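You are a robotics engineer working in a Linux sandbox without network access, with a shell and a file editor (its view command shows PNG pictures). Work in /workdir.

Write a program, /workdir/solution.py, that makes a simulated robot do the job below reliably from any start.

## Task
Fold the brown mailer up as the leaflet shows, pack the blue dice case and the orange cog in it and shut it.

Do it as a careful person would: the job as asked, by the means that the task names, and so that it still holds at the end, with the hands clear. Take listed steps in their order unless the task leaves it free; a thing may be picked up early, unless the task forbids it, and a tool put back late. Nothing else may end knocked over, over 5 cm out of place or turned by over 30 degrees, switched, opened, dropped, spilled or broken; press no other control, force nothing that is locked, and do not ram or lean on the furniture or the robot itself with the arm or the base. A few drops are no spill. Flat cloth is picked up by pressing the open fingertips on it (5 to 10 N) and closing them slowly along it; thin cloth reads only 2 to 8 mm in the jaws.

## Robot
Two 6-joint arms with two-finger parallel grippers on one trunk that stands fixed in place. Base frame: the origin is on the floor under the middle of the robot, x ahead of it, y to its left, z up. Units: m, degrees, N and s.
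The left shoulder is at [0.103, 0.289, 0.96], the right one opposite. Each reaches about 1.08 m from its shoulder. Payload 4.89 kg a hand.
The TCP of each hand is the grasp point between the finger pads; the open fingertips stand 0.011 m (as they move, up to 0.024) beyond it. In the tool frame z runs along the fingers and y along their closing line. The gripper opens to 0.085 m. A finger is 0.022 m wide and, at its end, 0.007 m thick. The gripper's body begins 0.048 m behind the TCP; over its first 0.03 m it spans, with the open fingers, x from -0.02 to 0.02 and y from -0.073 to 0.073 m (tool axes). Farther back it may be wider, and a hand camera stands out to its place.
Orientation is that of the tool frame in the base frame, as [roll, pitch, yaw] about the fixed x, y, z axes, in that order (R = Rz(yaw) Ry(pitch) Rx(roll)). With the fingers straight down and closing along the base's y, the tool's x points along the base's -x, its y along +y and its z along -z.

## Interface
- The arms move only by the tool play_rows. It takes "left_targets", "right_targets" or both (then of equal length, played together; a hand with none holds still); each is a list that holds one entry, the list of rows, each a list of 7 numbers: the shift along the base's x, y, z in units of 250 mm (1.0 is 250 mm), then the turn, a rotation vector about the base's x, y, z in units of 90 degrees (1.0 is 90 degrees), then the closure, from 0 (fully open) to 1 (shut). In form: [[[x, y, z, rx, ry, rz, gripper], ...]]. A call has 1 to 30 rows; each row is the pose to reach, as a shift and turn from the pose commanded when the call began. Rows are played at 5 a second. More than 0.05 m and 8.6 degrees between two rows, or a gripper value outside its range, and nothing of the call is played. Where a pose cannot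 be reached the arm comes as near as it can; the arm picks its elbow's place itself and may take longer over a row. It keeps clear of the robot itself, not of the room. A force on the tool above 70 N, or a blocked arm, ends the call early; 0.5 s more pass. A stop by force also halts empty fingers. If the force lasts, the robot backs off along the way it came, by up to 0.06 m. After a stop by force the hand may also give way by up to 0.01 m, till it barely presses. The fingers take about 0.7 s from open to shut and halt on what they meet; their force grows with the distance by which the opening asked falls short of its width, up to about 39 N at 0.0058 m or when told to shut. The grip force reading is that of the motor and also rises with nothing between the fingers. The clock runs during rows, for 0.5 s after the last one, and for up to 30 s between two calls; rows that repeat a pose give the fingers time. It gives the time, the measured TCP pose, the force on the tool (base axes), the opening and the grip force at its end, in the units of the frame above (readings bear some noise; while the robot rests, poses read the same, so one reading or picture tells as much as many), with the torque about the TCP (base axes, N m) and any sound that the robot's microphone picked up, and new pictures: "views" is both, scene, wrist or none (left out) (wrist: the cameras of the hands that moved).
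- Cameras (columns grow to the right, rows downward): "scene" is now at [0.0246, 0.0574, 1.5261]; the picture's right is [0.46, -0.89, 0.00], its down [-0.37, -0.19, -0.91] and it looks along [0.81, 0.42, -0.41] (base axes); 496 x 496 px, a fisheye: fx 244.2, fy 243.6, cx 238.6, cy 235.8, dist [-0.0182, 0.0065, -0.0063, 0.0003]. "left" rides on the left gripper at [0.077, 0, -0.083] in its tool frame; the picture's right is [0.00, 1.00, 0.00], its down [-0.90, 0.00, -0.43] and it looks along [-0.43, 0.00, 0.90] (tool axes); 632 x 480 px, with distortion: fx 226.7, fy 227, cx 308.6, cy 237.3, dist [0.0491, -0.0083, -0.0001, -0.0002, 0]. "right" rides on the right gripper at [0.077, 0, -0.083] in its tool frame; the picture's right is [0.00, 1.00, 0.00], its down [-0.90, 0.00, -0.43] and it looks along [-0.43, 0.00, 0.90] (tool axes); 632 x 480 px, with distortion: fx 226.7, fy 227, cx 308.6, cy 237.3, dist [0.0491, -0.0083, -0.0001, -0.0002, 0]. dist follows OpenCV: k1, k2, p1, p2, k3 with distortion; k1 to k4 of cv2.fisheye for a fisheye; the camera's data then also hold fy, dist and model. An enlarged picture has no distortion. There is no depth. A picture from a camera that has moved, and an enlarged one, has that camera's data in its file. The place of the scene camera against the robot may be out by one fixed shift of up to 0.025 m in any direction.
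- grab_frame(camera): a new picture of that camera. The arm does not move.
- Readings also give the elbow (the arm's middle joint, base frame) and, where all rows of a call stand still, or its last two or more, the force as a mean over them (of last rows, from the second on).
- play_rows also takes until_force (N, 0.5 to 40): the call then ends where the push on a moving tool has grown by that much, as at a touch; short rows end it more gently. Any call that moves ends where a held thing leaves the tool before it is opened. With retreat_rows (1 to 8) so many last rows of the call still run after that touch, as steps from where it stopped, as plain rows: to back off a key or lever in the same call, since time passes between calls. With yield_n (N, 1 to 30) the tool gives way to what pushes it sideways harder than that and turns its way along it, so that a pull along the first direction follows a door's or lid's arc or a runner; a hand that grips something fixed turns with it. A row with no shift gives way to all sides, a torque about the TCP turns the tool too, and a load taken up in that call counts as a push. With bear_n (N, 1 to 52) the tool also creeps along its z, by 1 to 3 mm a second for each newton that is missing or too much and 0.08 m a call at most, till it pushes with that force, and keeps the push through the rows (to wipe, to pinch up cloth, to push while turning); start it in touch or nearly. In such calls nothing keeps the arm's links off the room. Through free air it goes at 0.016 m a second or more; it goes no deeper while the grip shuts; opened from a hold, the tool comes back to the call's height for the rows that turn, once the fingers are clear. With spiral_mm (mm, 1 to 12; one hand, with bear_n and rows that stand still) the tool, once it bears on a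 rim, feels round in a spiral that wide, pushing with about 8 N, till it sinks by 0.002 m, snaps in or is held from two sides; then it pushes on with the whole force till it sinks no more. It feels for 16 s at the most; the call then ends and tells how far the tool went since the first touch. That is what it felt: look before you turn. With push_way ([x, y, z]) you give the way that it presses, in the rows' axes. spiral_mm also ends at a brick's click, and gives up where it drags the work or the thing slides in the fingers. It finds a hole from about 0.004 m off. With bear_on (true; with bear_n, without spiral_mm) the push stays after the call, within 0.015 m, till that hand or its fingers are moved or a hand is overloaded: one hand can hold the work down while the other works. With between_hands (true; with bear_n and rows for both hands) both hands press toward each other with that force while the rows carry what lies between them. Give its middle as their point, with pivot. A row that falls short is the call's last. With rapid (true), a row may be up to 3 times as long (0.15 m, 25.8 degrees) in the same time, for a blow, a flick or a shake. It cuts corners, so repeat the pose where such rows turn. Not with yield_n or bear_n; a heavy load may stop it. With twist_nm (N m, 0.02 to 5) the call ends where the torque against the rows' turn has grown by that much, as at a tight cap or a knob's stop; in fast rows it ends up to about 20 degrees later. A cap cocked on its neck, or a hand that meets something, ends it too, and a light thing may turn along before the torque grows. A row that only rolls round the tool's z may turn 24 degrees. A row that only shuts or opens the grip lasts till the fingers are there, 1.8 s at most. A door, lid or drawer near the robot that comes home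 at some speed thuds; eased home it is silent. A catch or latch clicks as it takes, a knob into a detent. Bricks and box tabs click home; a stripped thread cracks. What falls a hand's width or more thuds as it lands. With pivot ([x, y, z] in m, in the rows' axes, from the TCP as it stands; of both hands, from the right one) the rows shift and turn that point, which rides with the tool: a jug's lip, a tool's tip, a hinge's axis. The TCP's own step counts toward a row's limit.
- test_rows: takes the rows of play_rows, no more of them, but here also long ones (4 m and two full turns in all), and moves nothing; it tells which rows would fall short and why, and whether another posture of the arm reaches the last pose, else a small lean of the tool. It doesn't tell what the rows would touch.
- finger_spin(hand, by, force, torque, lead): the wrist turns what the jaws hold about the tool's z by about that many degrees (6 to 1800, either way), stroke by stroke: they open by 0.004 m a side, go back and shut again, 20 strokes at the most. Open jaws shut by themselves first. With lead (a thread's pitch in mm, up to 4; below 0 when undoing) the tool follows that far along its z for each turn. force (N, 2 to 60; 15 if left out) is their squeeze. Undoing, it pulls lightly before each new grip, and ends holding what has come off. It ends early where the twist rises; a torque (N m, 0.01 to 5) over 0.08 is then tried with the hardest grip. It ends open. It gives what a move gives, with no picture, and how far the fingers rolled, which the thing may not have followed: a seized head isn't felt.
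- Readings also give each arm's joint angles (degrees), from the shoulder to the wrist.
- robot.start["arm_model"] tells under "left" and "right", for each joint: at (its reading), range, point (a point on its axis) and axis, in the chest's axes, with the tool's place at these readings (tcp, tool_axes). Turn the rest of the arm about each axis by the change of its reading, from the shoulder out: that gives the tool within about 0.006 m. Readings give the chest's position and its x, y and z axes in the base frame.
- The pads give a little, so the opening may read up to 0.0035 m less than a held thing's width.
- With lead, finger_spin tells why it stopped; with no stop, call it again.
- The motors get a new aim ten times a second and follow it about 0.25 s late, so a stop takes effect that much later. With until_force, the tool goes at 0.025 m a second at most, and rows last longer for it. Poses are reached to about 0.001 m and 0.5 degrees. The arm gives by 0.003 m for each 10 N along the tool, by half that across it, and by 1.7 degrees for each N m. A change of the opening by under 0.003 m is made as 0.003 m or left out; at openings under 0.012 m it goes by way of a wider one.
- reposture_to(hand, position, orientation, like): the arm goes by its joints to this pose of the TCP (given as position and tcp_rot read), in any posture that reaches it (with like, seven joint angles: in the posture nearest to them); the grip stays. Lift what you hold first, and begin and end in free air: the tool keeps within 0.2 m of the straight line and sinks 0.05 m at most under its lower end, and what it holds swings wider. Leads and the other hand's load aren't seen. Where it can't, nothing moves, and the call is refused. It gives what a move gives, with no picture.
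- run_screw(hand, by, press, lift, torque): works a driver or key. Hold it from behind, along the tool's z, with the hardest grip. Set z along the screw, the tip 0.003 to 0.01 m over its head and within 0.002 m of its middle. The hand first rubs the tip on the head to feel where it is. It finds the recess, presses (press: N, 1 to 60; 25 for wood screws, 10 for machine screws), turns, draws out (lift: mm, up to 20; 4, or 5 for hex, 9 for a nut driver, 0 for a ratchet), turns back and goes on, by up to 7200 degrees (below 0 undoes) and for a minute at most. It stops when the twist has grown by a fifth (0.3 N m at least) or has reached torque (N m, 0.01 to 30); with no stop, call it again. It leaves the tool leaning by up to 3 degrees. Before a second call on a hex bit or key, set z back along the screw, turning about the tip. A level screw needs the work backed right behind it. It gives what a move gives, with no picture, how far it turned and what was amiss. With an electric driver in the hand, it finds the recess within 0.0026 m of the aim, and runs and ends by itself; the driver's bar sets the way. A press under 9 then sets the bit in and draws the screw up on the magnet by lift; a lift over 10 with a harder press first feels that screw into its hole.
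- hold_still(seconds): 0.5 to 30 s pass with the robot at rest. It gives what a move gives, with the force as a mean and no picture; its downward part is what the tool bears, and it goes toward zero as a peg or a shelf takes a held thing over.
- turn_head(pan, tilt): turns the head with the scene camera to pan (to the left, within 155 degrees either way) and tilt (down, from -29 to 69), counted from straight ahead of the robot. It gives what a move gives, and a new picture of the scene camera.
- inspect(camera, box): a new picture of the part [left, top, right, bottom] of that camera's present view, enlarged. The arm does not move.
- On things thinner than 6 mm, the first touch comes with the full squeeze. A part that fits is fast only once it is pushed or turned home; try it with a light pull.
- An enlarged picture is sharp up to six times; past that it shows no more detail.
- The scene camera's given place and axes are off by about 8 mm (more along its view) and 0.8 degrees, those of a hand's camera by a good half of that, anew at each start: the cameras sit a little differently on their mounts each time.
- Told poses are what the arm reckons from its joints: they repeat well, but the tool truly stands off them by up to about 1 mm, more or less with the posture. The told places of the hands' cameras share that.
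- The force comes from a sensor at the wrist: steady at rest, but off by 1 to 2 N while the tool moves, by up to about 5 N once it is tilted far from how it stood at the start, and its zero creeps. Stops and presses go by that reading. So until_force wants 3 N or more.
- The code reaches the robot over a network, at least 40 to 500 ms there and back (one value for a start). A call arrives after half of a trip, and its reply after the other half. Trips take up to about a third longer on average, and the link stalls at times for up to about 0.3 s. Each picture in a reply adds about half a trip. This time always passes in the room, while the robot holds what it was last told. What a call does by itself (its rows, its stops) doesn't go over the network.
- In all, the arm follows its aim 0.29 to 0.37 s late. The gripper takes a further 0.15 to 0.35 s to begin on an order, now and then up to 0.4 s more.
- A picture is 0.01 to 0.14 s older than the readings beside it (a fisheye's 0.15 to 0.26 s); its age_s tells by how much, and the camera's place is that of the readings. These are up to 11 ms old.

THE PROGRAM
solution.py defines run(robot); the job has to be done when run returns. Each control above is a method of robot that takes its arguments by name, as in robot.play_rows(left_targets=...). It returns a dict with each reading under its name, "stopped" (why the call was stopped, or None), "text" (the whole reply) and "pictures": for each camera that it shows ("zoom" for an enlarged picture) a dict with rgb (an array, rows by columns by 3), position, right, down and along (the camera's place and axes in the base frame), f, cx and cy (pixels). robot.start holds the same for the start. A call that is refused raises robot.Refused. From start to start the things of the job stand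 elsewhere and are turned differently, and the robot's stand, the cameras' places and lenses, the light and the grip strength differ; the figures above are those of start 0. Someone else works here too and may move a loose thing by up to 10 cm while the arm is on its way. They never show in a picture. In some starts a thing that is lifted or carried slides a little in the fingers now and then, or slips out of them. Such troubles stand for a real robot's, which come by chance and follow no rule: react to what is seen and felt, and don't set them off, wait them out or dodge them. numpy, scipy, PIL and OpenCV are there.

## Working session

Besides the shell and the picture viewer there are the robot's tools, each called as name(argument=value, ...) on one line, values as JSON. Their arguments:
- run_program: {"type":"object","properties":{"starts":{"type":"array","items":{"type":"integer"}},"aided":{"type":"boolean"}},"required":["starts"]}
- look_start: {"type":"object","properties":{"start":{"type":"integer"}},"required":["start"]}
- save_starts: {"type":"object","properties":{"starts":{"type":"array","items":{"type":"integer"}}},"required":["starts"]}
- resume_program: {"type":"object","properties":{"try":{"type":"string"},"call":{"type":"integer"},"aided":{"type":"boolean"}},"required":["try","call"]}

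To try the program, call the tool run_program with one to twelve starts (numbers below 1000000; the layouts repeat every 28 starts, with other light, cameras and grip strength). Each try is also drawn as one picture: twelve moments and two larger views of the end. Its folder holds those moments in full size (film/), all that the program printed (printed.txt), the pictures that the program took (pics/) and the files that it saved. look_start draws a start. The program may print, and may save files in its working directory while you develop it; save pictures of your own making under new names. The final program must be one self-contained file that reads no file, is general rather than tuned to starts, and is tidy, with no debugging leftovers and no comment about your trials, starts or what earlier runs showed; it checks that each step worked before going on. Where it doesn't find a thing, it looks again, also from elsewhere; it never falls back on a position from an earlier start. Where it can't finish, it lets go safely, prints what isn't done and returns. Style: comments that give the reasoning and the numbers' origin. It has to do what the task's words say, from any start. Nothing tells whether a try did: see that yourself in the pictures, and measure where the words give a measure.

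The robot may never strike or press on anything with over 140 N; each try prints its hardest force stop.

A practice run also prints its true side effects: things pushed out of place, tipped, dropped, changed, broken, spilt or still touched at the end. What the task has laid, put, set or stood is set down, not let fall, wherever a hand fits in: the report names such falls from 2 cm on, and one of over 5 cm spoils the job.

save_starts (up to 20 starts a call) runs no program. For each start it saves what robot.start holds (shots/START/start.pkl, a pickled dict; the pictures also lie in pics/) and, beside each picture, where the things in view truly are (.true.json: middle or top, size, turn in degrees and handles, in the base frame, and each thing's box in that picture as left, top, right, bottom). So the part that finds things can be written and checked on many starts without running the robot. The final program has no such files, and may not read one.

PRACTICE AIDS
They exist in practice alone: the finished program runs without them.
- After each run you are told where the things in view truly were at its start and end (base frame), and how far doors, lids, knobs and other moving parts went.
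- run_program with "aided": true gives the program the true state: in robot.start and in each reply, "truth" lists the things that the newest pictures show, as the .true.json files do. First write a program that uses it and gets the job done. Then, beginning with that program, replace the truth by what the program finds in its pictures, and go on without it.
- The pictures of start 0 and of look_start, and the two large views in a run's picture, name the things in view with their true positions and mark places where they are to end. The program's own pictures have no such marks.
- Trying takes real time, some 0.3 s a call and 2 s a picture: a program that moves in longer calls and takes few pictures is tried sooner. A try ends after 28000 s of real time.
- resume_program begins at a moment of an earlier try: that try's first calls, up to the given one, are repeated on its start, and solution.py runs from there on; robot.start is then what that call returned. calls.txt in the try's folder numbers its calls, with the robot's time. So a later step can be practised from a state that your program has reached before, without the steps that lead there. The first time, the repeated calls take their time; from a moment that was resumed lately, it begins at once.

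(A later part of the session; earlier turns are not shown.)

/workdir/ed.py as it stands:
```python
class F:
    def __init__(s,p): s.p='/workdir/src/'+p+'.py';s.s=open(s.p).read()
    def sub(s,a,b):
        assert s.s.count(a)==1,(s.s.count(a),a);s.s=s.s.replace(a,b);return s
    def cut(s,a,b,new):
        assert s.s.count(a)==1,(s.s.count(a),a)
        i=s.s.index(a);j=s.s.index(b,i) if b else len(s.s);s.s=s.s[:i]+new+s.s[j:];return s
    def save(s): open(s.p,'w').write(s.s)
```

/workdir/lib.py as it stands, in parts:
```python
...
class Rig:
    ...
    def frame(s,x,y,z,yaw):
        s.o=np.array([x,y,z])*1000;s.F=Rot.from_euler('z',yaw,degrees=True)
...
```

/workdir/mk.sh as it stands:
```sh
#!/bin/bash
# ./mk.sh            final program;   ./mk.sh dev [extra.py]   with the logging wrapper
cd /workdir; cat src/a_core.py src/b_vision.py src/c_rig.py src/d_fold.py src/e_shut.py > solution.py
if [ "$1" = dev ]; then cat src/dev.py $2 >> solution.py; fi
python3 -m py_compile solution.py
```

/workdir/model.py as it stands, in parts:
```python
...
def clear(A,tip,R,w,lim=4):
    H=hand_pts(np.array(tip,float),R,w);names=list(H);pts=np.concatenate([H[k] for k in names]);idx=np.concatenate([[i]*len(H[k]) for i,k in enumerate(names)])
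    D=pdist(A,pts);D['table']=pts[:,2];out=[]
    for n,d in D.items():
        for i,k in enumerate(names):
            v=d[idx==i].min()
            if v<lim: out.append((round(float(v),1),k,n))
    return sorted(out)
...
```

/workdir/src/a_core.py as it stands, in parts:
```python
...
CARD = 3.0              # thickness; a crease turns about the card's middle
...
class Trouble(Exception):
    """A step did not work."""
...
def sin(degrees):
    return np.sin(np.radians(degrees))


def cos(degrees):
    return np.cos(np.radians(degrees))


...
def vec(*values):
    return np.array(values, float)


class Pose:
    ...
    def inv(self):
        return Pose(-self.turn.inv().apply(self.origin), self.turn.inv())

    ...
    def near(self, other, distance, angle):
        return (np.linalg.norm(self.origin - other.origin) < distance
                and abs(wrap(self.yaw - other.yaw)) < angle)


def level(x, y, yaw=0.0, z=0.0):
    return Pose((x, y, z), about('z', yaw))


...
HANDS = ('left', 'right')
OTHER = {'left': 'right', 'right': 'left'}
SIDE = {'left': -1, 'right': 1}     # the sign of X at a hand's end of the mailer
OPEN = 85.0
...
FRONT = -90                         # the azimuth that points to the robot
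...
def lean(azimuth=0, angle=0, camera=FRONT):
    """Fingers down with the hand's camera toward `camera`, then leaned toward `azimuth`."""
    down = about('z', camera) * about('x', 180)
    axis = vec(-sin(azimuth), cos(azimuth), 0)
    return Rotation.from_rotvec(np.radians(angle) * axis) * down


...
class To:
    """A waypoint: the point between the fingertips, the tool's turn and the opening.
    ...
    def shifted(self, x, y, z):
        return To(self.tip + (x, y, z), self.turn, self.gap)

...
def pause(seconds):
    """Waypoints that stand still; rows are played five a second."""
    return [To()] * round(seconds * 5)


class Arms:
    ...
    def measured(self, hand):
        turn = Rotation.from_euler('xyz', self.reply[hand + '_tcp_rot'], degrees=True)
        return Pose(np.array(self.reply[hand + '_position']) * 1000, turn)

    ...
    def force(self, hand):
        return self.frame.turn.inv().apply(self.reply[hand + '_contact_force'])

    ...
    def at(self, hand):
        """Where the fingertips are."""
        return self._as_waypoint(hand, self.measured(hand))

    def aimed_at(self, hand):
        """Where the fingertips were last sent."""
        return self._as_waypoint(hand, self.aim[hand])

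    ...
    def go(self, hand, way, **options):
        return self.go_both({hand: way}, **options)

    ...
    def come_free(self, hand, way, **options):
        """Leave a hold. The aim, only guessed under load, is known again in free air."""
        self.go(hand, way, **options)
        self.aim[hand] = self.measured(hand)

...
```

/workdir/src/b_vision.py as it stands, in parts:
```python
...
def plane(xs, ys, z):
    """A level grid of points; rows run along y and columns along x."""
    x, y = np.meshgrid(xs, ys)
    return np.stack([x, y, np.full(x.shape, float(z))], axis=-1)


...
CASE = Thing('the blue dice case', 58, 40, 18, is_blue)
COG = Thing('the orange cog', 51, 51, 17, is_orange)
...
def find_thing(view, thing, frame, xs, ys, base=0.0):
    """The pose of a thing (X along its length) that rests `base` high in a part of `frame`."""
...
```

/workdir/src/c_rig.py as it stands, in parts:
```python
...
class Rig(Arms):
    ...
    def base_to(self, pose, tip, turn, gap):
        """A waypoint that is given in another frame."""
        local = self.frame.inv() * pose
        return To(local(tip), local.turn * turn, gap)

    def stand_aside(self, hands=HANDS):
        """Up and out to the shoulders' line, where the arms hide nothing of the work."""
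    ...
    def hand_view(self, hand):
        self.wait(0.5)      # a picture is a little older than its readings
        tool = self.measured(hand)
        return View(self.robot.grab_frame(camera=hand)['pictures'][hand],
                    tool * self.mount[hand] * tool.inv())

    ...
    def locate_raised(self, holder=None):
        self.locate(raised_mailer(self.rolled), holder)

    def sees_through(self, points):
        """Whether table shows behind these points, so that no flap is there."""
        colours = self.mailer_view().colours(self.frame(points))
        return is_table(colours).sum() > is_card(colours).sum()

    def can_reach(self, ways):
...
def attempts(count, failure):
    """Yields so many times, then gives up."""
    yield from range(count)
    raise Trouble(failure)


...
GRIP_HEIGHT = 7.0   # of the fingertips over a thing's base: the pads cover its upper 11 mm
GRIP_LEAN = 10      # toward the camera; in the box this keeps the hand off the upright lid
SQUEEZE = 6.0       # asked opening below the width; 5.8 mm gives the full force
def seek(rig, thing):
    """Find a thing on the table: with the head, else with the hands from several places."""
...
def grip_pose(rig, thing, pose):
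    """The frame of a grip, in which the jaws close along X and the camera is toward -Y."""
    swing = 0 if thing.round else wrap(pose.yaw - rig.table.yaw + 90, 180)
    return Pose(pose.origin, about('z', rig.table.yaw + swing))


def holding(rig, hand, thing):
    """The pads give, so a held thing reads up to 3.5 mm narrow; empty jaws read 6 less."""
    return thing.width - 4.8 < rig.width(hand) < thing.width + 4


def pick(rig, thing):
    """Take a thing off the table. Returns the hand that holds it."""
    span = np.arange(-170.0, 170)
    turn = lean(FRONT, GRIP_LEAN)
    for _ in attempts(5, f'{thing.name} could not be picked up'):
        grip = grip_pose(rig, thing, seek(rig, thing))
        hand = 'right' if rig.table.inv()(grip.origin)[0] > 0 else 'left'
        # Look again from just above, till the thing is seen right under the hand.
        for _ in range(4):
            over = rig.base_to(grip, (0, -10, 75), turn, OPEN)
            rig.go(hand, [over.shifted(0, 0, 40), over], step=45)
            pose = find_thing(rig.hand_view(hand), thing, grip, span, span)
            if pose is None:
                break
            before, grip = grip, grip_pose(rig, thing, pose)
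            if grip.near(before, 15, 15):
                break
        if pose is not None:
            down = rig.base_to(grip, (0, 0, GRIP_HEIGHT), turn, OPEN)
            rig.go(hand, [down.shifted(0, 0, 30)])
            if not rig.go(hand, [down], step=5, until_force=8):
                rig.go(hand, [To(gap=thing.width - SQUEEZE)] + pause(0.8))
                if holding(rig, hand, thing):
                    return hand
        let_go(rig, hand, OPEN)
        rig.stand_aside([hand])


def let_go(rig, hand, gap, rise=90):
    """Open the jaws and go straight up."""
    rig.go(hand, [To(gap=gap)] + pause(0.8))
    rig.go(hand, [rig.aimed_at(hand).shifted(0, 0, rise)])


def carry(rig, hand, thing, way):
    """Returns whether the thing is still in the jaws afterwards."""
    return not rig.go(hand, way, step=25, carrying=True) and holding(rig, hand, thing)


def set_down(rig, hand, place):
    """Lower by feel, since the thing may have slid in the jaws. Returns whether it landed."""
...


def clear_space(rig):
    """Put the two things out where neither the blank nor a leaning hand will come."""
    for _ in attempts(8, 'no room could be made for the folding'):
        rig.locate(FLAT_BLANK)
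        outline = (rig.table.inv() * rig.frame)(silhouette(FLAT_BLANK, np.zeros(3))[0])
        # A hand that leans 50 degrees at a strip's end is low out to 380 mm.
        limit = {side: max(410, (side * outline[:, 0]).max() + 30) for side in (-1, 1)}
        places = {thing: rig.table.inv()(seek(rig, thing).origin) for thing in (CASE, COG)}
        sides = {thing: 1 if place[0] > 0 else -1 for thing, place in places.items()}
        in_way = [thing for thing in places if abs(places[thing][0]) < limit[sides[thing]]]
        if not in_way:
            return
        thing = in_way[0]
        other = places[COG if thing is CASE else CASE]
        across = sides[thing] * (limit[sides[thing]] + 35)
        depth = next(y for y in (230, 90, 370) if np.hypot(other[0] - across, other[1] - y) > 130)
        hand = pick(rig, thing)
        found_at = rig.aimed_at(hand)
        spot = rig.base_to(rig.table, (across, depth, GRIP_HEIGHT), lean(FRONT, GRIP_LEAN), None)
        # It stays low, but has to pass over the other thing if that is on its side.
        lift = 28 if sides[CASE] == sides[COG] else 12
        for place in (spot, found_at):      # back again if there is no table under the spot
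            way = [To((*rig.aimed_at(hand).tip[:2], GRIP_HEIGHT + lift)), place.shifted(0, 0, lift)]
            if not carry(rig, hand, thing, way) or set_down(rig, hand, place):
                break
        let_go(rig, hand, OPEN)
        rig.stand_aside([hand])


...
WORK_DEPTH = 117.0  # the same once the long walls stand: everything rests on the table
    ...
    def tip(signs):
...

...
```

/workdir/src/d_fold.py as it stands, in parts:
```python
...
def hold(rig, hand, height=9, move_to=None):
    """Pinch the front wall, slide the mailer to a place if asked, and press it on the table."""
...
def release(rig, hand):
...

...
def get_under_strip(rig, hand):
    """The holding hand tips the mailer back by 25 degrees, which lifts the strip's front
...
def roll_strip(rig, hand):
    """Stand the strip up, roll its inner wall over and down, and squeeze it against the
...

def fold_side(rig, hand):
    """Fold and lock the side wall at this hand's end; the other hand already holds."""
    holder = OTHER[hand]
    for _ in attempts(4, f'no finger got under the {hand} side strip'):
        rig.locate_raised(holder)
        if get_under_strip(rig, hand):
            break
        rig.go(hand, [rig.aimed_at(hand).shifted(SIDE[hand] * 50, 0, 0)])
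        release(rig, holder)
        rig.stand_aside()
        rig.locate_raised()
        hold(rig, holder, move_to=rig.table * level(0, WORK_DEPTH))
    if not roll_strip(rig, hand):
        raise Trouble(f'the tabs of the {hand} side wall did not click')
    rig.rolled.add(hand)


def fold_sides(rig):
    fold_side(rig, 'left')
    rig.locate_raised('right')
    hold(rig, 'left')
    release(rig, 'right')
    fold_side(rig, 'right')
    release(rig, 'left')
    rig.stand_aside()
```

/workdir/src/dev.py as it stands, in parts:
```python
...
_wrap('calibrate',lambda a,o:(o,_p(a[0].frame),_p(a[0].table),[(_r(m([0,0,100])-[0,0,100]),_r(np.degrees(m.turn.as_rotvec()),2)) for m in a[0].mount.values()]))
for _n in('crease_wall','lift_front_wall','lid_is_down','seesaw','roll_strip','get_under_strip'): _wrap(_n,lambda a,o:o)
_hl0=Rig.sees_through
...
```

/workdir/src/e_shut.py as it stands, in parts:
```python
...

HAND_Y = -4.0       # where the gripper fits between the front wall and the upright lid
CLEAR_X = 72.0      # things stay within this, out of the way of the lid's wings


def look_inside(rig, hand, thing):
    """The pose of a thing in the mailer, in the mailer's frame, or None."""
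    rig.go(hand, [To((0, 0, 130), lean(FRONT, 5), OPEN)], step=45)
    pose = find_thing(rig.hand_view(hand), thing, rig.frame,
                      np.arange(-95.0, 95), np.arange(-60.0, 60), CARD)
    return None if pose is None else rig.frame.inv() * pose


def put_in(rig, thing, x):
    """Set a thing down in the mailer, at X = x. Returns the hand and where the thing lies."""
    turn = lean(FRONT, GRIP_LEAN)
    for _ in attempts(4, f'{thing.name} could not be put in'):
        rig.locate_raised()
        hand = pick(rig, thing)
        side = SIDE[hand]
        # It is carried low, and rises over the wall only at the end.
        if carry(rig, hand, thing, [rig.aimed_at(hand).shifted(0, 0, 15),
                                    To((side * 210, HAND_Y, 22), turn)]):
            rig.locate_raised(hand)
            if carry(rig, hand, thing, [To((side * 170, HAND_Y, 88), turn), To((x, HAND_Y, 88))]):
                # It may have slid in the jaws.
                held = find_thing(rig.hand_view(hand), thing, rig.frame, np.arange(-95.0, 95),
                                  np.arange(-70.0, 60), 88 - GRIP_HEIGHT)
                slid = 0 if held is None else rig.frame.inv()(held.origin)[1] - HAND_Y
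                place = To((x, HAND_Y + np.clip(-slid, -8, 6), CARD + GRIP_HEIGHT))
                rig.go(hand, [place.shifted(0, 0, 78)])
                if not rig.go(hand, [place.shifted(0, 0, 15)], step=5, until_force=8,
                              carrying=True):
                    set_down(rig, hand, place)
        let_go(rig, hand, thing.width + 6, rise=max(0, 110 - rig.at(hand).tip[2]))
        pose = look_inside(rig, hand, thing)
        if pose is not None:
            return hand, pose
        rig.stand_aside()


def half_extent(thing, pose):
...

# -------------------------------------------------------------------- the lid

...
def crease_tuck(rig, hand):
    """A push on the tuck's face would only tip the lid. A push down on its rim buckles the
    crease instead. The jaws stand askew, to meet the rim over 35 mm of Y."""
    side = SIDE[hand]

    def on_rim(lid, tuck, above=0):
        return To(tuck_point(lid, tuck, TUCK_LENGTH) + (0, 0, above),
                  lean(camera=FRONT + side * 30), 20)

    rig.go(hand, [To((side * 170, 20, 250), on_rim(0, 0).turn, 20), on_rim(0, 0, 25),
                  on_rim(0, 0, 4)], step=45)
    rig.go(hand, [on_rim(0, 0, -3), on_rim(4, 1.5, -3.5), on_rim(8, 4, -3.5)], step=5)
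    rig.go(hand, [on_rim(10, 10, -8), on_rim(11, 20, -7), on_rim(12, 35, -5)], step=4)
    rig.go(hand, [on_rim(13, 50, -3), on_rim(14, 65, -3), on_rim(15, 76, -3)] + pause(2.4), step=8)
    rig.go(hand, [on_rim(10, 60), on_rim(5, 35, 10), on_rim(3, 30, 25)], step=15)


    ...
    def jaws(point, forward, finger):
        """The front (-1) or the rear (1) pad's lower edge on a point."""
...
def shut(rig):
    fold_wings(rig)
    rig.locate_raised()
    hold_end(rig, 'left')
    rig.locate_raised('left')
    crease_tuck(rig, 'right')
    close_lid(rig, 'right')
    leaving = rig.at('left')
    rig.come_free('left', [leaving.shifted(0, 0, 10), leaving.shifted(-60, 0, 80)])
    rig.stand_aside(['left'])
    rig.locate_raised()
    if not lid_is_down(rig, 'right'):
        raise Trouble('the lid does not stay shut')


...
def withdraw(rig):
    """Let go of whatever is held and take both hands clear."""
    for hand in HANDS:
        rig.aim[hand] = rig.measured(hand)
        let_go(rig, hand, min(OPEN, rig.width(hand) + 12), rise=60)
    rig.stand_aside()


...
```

```bash
cd /workdir; cat > /tmp/e.py <<'E'
from ed import F
f=F('c_rig')
f.cut("def pick(rig, thing):","def let_go(",'''def grip_lean(rig, hand, grip):
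    """The least lean that reaches a grip; each degree adds 4 mm to the arm's reach."""
    for angle in (GRIP_LEAN, 18, 26):
        turn = lean(FRONT, angle)
        if rig.can_reach({hand: rig.base_to(grip, (0, 10, 115), turn, OPEN)}):
            break
    return turn


def pick(rig, thing):
    """Take a thing off the table. Returns the hand that holds it, and its lean."""
    span = np.arange(-170.0, 170)
    for _ in attempts(5, f'{thing.name} could not be picked up'):
        grip = grip_pose(rig, thing, seek(rig, thing))
        hand = 'right' if rig.table.inv()(grip.origin)[0] > 0 else 'left'
        # Look again from just above, till the thing is seen right under the hand.
        for _ in range(4):
            turn = grip_lean(rig, hand, grip)
            over = rig.base_to(grip, (0, -10, 75), turn, OPEN)
            rig.go(hand, [over.shifted(0, 0, 40), over], step=45)
            pose = find_thing(rig.hand_view(hand), thing, grip, span, span)
            if pose is None:
                break
            before, grip = grip, grip_pose(rig, thing, pose)
            if grip.near(before, 15, 15):
                break
        if pose is not None:
            down = rig.base_to(grip, (0, 0, GRIP_HEIGHT), turn, OPEN)
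            rig.go(hand, [down.shifted(0, 0, 30)])
            if not rig.go(hand, [down], step=5, until_force=8):
                rig.go(hand, [To(gap=thing.width - SQUEEZE)] + pause(0.8))
                if holding(rig, hand, thing):
                    return hand, turn
        let_go(rig, hand, OPEN)
        rig.stand_aside([hand])


''')
f.sub("        hand = pick(rig, thing)\n","        hand, turn = pick(rig, thing)\n").sub("(across, depth, GRIP_HEIGHT), lean(FRONT, GRIP_LEAN), None)","(across, depth, GRIP_HEIGHT), turn, None)")
f.save()

f=F('d_fold')
f.cut("def fold_side(rig, hand):","def fold_sides(",'''def fold_side(rig, hand):
    """Fold and lock the side wall at this hand's end; the other hand already holds."""
    side, holder = SIDE[hand], OTHER[hand]
    strip_end = plane(side * np.arange(185.0, 215, 3), np.arange(-35.0, 35, 5), CARD)
    for _ in attempts(4, f'no finger got under the {hand} side strip'):
        rig.locate_raised(holder)
        if not get_under_strip(rig, hand):
            rig.go(hand, [rig.aimed_at(hand).shifted(side * 50, 0, 0)])
        elif roll_strip(rig, hand):
            rig.rolled.add(hand)
            return
        release(rig, holder)
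        rig.stand_aside()
        rig.locate_raised()
        if rig.sees_through(strip_end):
            raise Trouble(f'the tabs of the {hand} side wall did not click')
        hold(rig, holder, move_to=rig.table * level(0, WORK_DEPTH))


''').save()

f=F('e_shut')
f.cut("HAND_Y = -4.0","# -------------------------------------------------------------------- the lid",'''HAND_Y = -4.0       # where the gripper fits between the front wall and the upright lid
CARRY_HEIGHT = 88.0     # of the fingertips: what they hold clears the walls by 15 mm
ROOM_X = 76.0       # the lid's wings come down at 78 mm
ROOM_Y = 46.0       # and its tuck at 49 mm


def look_inside(rig, hand, thing):
    """The pose of a thing in the mailer, in the mailer's frame, or None. The hand's camera
    stands over the middle, where the walls hide nothing; only shut jaws fit before the lid."""
    side = SIDE[hand]
    rig.go(hand, [To(gap=0)] + pause(0.6)
           + [To((-side * 60, -12, 125), lean(camera=90 - 90 * side))], step=45)
    pose = find_thing(rig.hand_view(hand), thing, rig.frame,
                      np.arange(-95.0, 95), np.arange(-60.0, 60), CARD)
    return None if pose is None else rig.frame.inv() * pose


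def give_way(rig, thing):
    """If a thing has dropped beside the mailer, slide that off to let the open jaws in."""
    rig.locate_raised()
    x, y, _ = rig.frame.inv()(seek(rig, thing).origin)
    if abs(x) < 180 and abs(y) < 130:
        hand = 'left' if x > 0 else 'right'
        hold(rig, hand, height=38, move_to=rig.frame * level(x - np.copysign(200, x), 0))
        release(rig, hand)
        rig.stand_aside()


def lower_into(rig, hand, thing, x):
    """Take the held thing over the wall and down on the floor, unless it slips out first."""
    side = SIDE[hand]
    # It is carried low, and rises over the wall only at the end.
    way = [rig.aimed_at(hand).shifted(0, 0, 15)]
    for _ in attempts(3, f'{thing.name} does not go down into the mailer'):
        if not carry(rig, hand, thing, way + [To((side * 210, HAND_Y, 22), lean(FRONT, GRIP_LEAN))]):
            return
        rig.locate_raised(hand)
        way = [To((side * 170, HAND_Y, CARRY_HEIGHT))]
        if not carry(rig, hand, thing, way + [To((x, HAND_Y, CARRY_HEIGHT))]):
            return
        # It may have slid in the jaws.
        held = find_thing(rig.hand_view(hand), thing, rig.frame, np.arange(-95.0, 95),
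                          np.arange(-70.0, 60), CARRY_HEIGHT - GRIP_HEIGHT)
        slid = 0 if held is None else rig.frame.inv()(held.origin)[1] - HAND_Y
        place = To((x, HAND_Y + np.clip(-slid, -8, 6), CARD + GRIP_HEIGHT))
        above = To((*place.tip[:2], CARRY_HEIGHT))
        stop = rig.go(hand, [above, place.shifted(0, 0, 25)], step=5, until_force=8, carrying=True)
        if stop == 'slip' or (stop is None and set_down(rig, hand, place)):
            return
        way.insert(0, above)


def put_in(rig, thing, x):
    """Set a thing down in the mailer, at X = x. Returns the hand and where the thing lies."""
    for _ in attempts(5, f'{thing.name} could not be put in'):
        give_way(rig, thing)
        hand, _ = pick(rig, thing)
        lower_into(rig, hand, thing, x)
        let_go(rig, hand, thing.width + 6, rise=max(0, 110 - rig.at(hand).tip[2]))
        pose = look_inside(rig, hand, thing)
        if pose is not None:
            return hand, pose
        rig.stand_aside()


def half_extent(thing, pose):
    """Half of what a thing takes up along the mailer's X and Y."""
    if thing.round:
        return vec(thing.length, thing.width) / 2
    c, s = abs(cos(pose.yaw)), abs(sin(pose.yaw))
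    return vec(thing.length * c + thing.width * s, thing.length * s + thing.width * c) / 2


def stow(rig, hand, thing, pose, side, slack):
    """Draw a thing along the floor, with a fingertip on its top, till it lies clear of where
    the wings and the tuck will come and within `slack` of the end `side`."""
    for _ in attempts(5, f'{thing.name} could not be moved into place in the mailer'):
        (x, y, _), (half_x, half_y) = pose.origin, half_extent(thing, pose)
        if abs(x) + half_x < ROOM_X < side * x + half_x + slack and y - half_y > -ROOM_Y:
            rig.stand_aside([hand])
            return
        # The shut gripper fits within 48 mm of the middle.
        reachable = ((-48, -14), (48, 4))
        start = np.clip((x, y), *reachable)
        end = np.clip(start + (side * (ROOM_X - 6 - half_x) - x, -y), *reachable)
        on_top = To((*start, CARD + thing.height), lean(FRONT, GRIP_LEAN), 0)
        rig.go(hand, [on_top.shifted(0, 0, 90), on_top.shifted(0, 0, 40)])
        if rig.go(hand, [on_top.shifted(0, 0, -6)], step=4, until_force=5):
            rig.go(hand, [rig.aimed_at(hand).shifted(*(end - start), 0)], step=4, bear_n=5,
                   push_way=[0, 0, -1])
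        rig.come_free(hand, [To((*rig.at(hand).tip[:2], 110))])
        rig.stand_aside([hand])
        rig.locate_raised()
        pose = look_inside(rig, hand, thing)
        if pose is None:
            raise Trouble(f'{thing.name} is no longer to be seen in the mailer')


def pack(rig):
    """The open gripper fits only near the box's middle. So the case is put there and drawn
    to an end, which makes room for the cog."""
    hand, pose = put_in(rig, CASE, 0)
    side = np.sign(pose.origin[0]) if abs(pose.origin[0]) > 10 else SIDE[hand]
    stow(rig, hand, CASE, pose, side, slack=11)
    hand, pose = put_in(rig, COG, -side * 17)
    stow(rig, hand, COG, pose, -side, slack=2 * ROOM_X)


''')
f.sub('''    crease instead. The jaws stand askew, to meet the rim over 35 mm of Y."""''','''    crease instead. The jaws stand askew, to meet the rim over 35 mm of Y. Returns whether
    the tuck went down under them: it pushes back with about 4 N."""''')
f.sub('''    rig.go(hand, [on_rim(10, 60), on_rim(5, 35, 10), on_rim(3, 30, 25)], step=15)
''','''    loaded = rig.force(hand)
    rig.go(hand, [on_rim(10, 60), on_rim(5, 35, 10), on_rim(3, 30, 25)] + pause(0.6), step=15)
    return (loaded - rig.force(hand))[2] > 1.5
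''')
f.sub('''    rig.locate_raised('left')
    crease_tuck(rig, 'right')
''','''    for _ in attempts(3, 'the tuck could not be creased'):
        rig.locate_raised('left')
        if crease_tuck(rig, 'right'):
            break
        rig.stand_aside(['right'])
''')
f.sub('''    """Let go of whatever is held and take both hands clear."""
    for hand in HANDS:
        rig.aim[hand] = rig.measured(hand)
''','''    """Set down or let go of whatever is held, and take both hands clear."""
    for hand in HANDS:
        rig.aim[hand] = rig.measured(hand)
        if any(holding(rig, hand, thing) for thing in (CASE, COG)):
            set_down(rig, hand, To((*rig.at(hand).tip[:2], GRIP_HEIGHT)))
''')
f.save()
F('dev').sub("'crease_wall','lift_front_wall',","'crease_wall','crease_tuck','lift_front_wall',").save()
E
PYTHONPATH=. python3 /tmp/e.py && ./mk.sh dev
```

```text
(no output)
```

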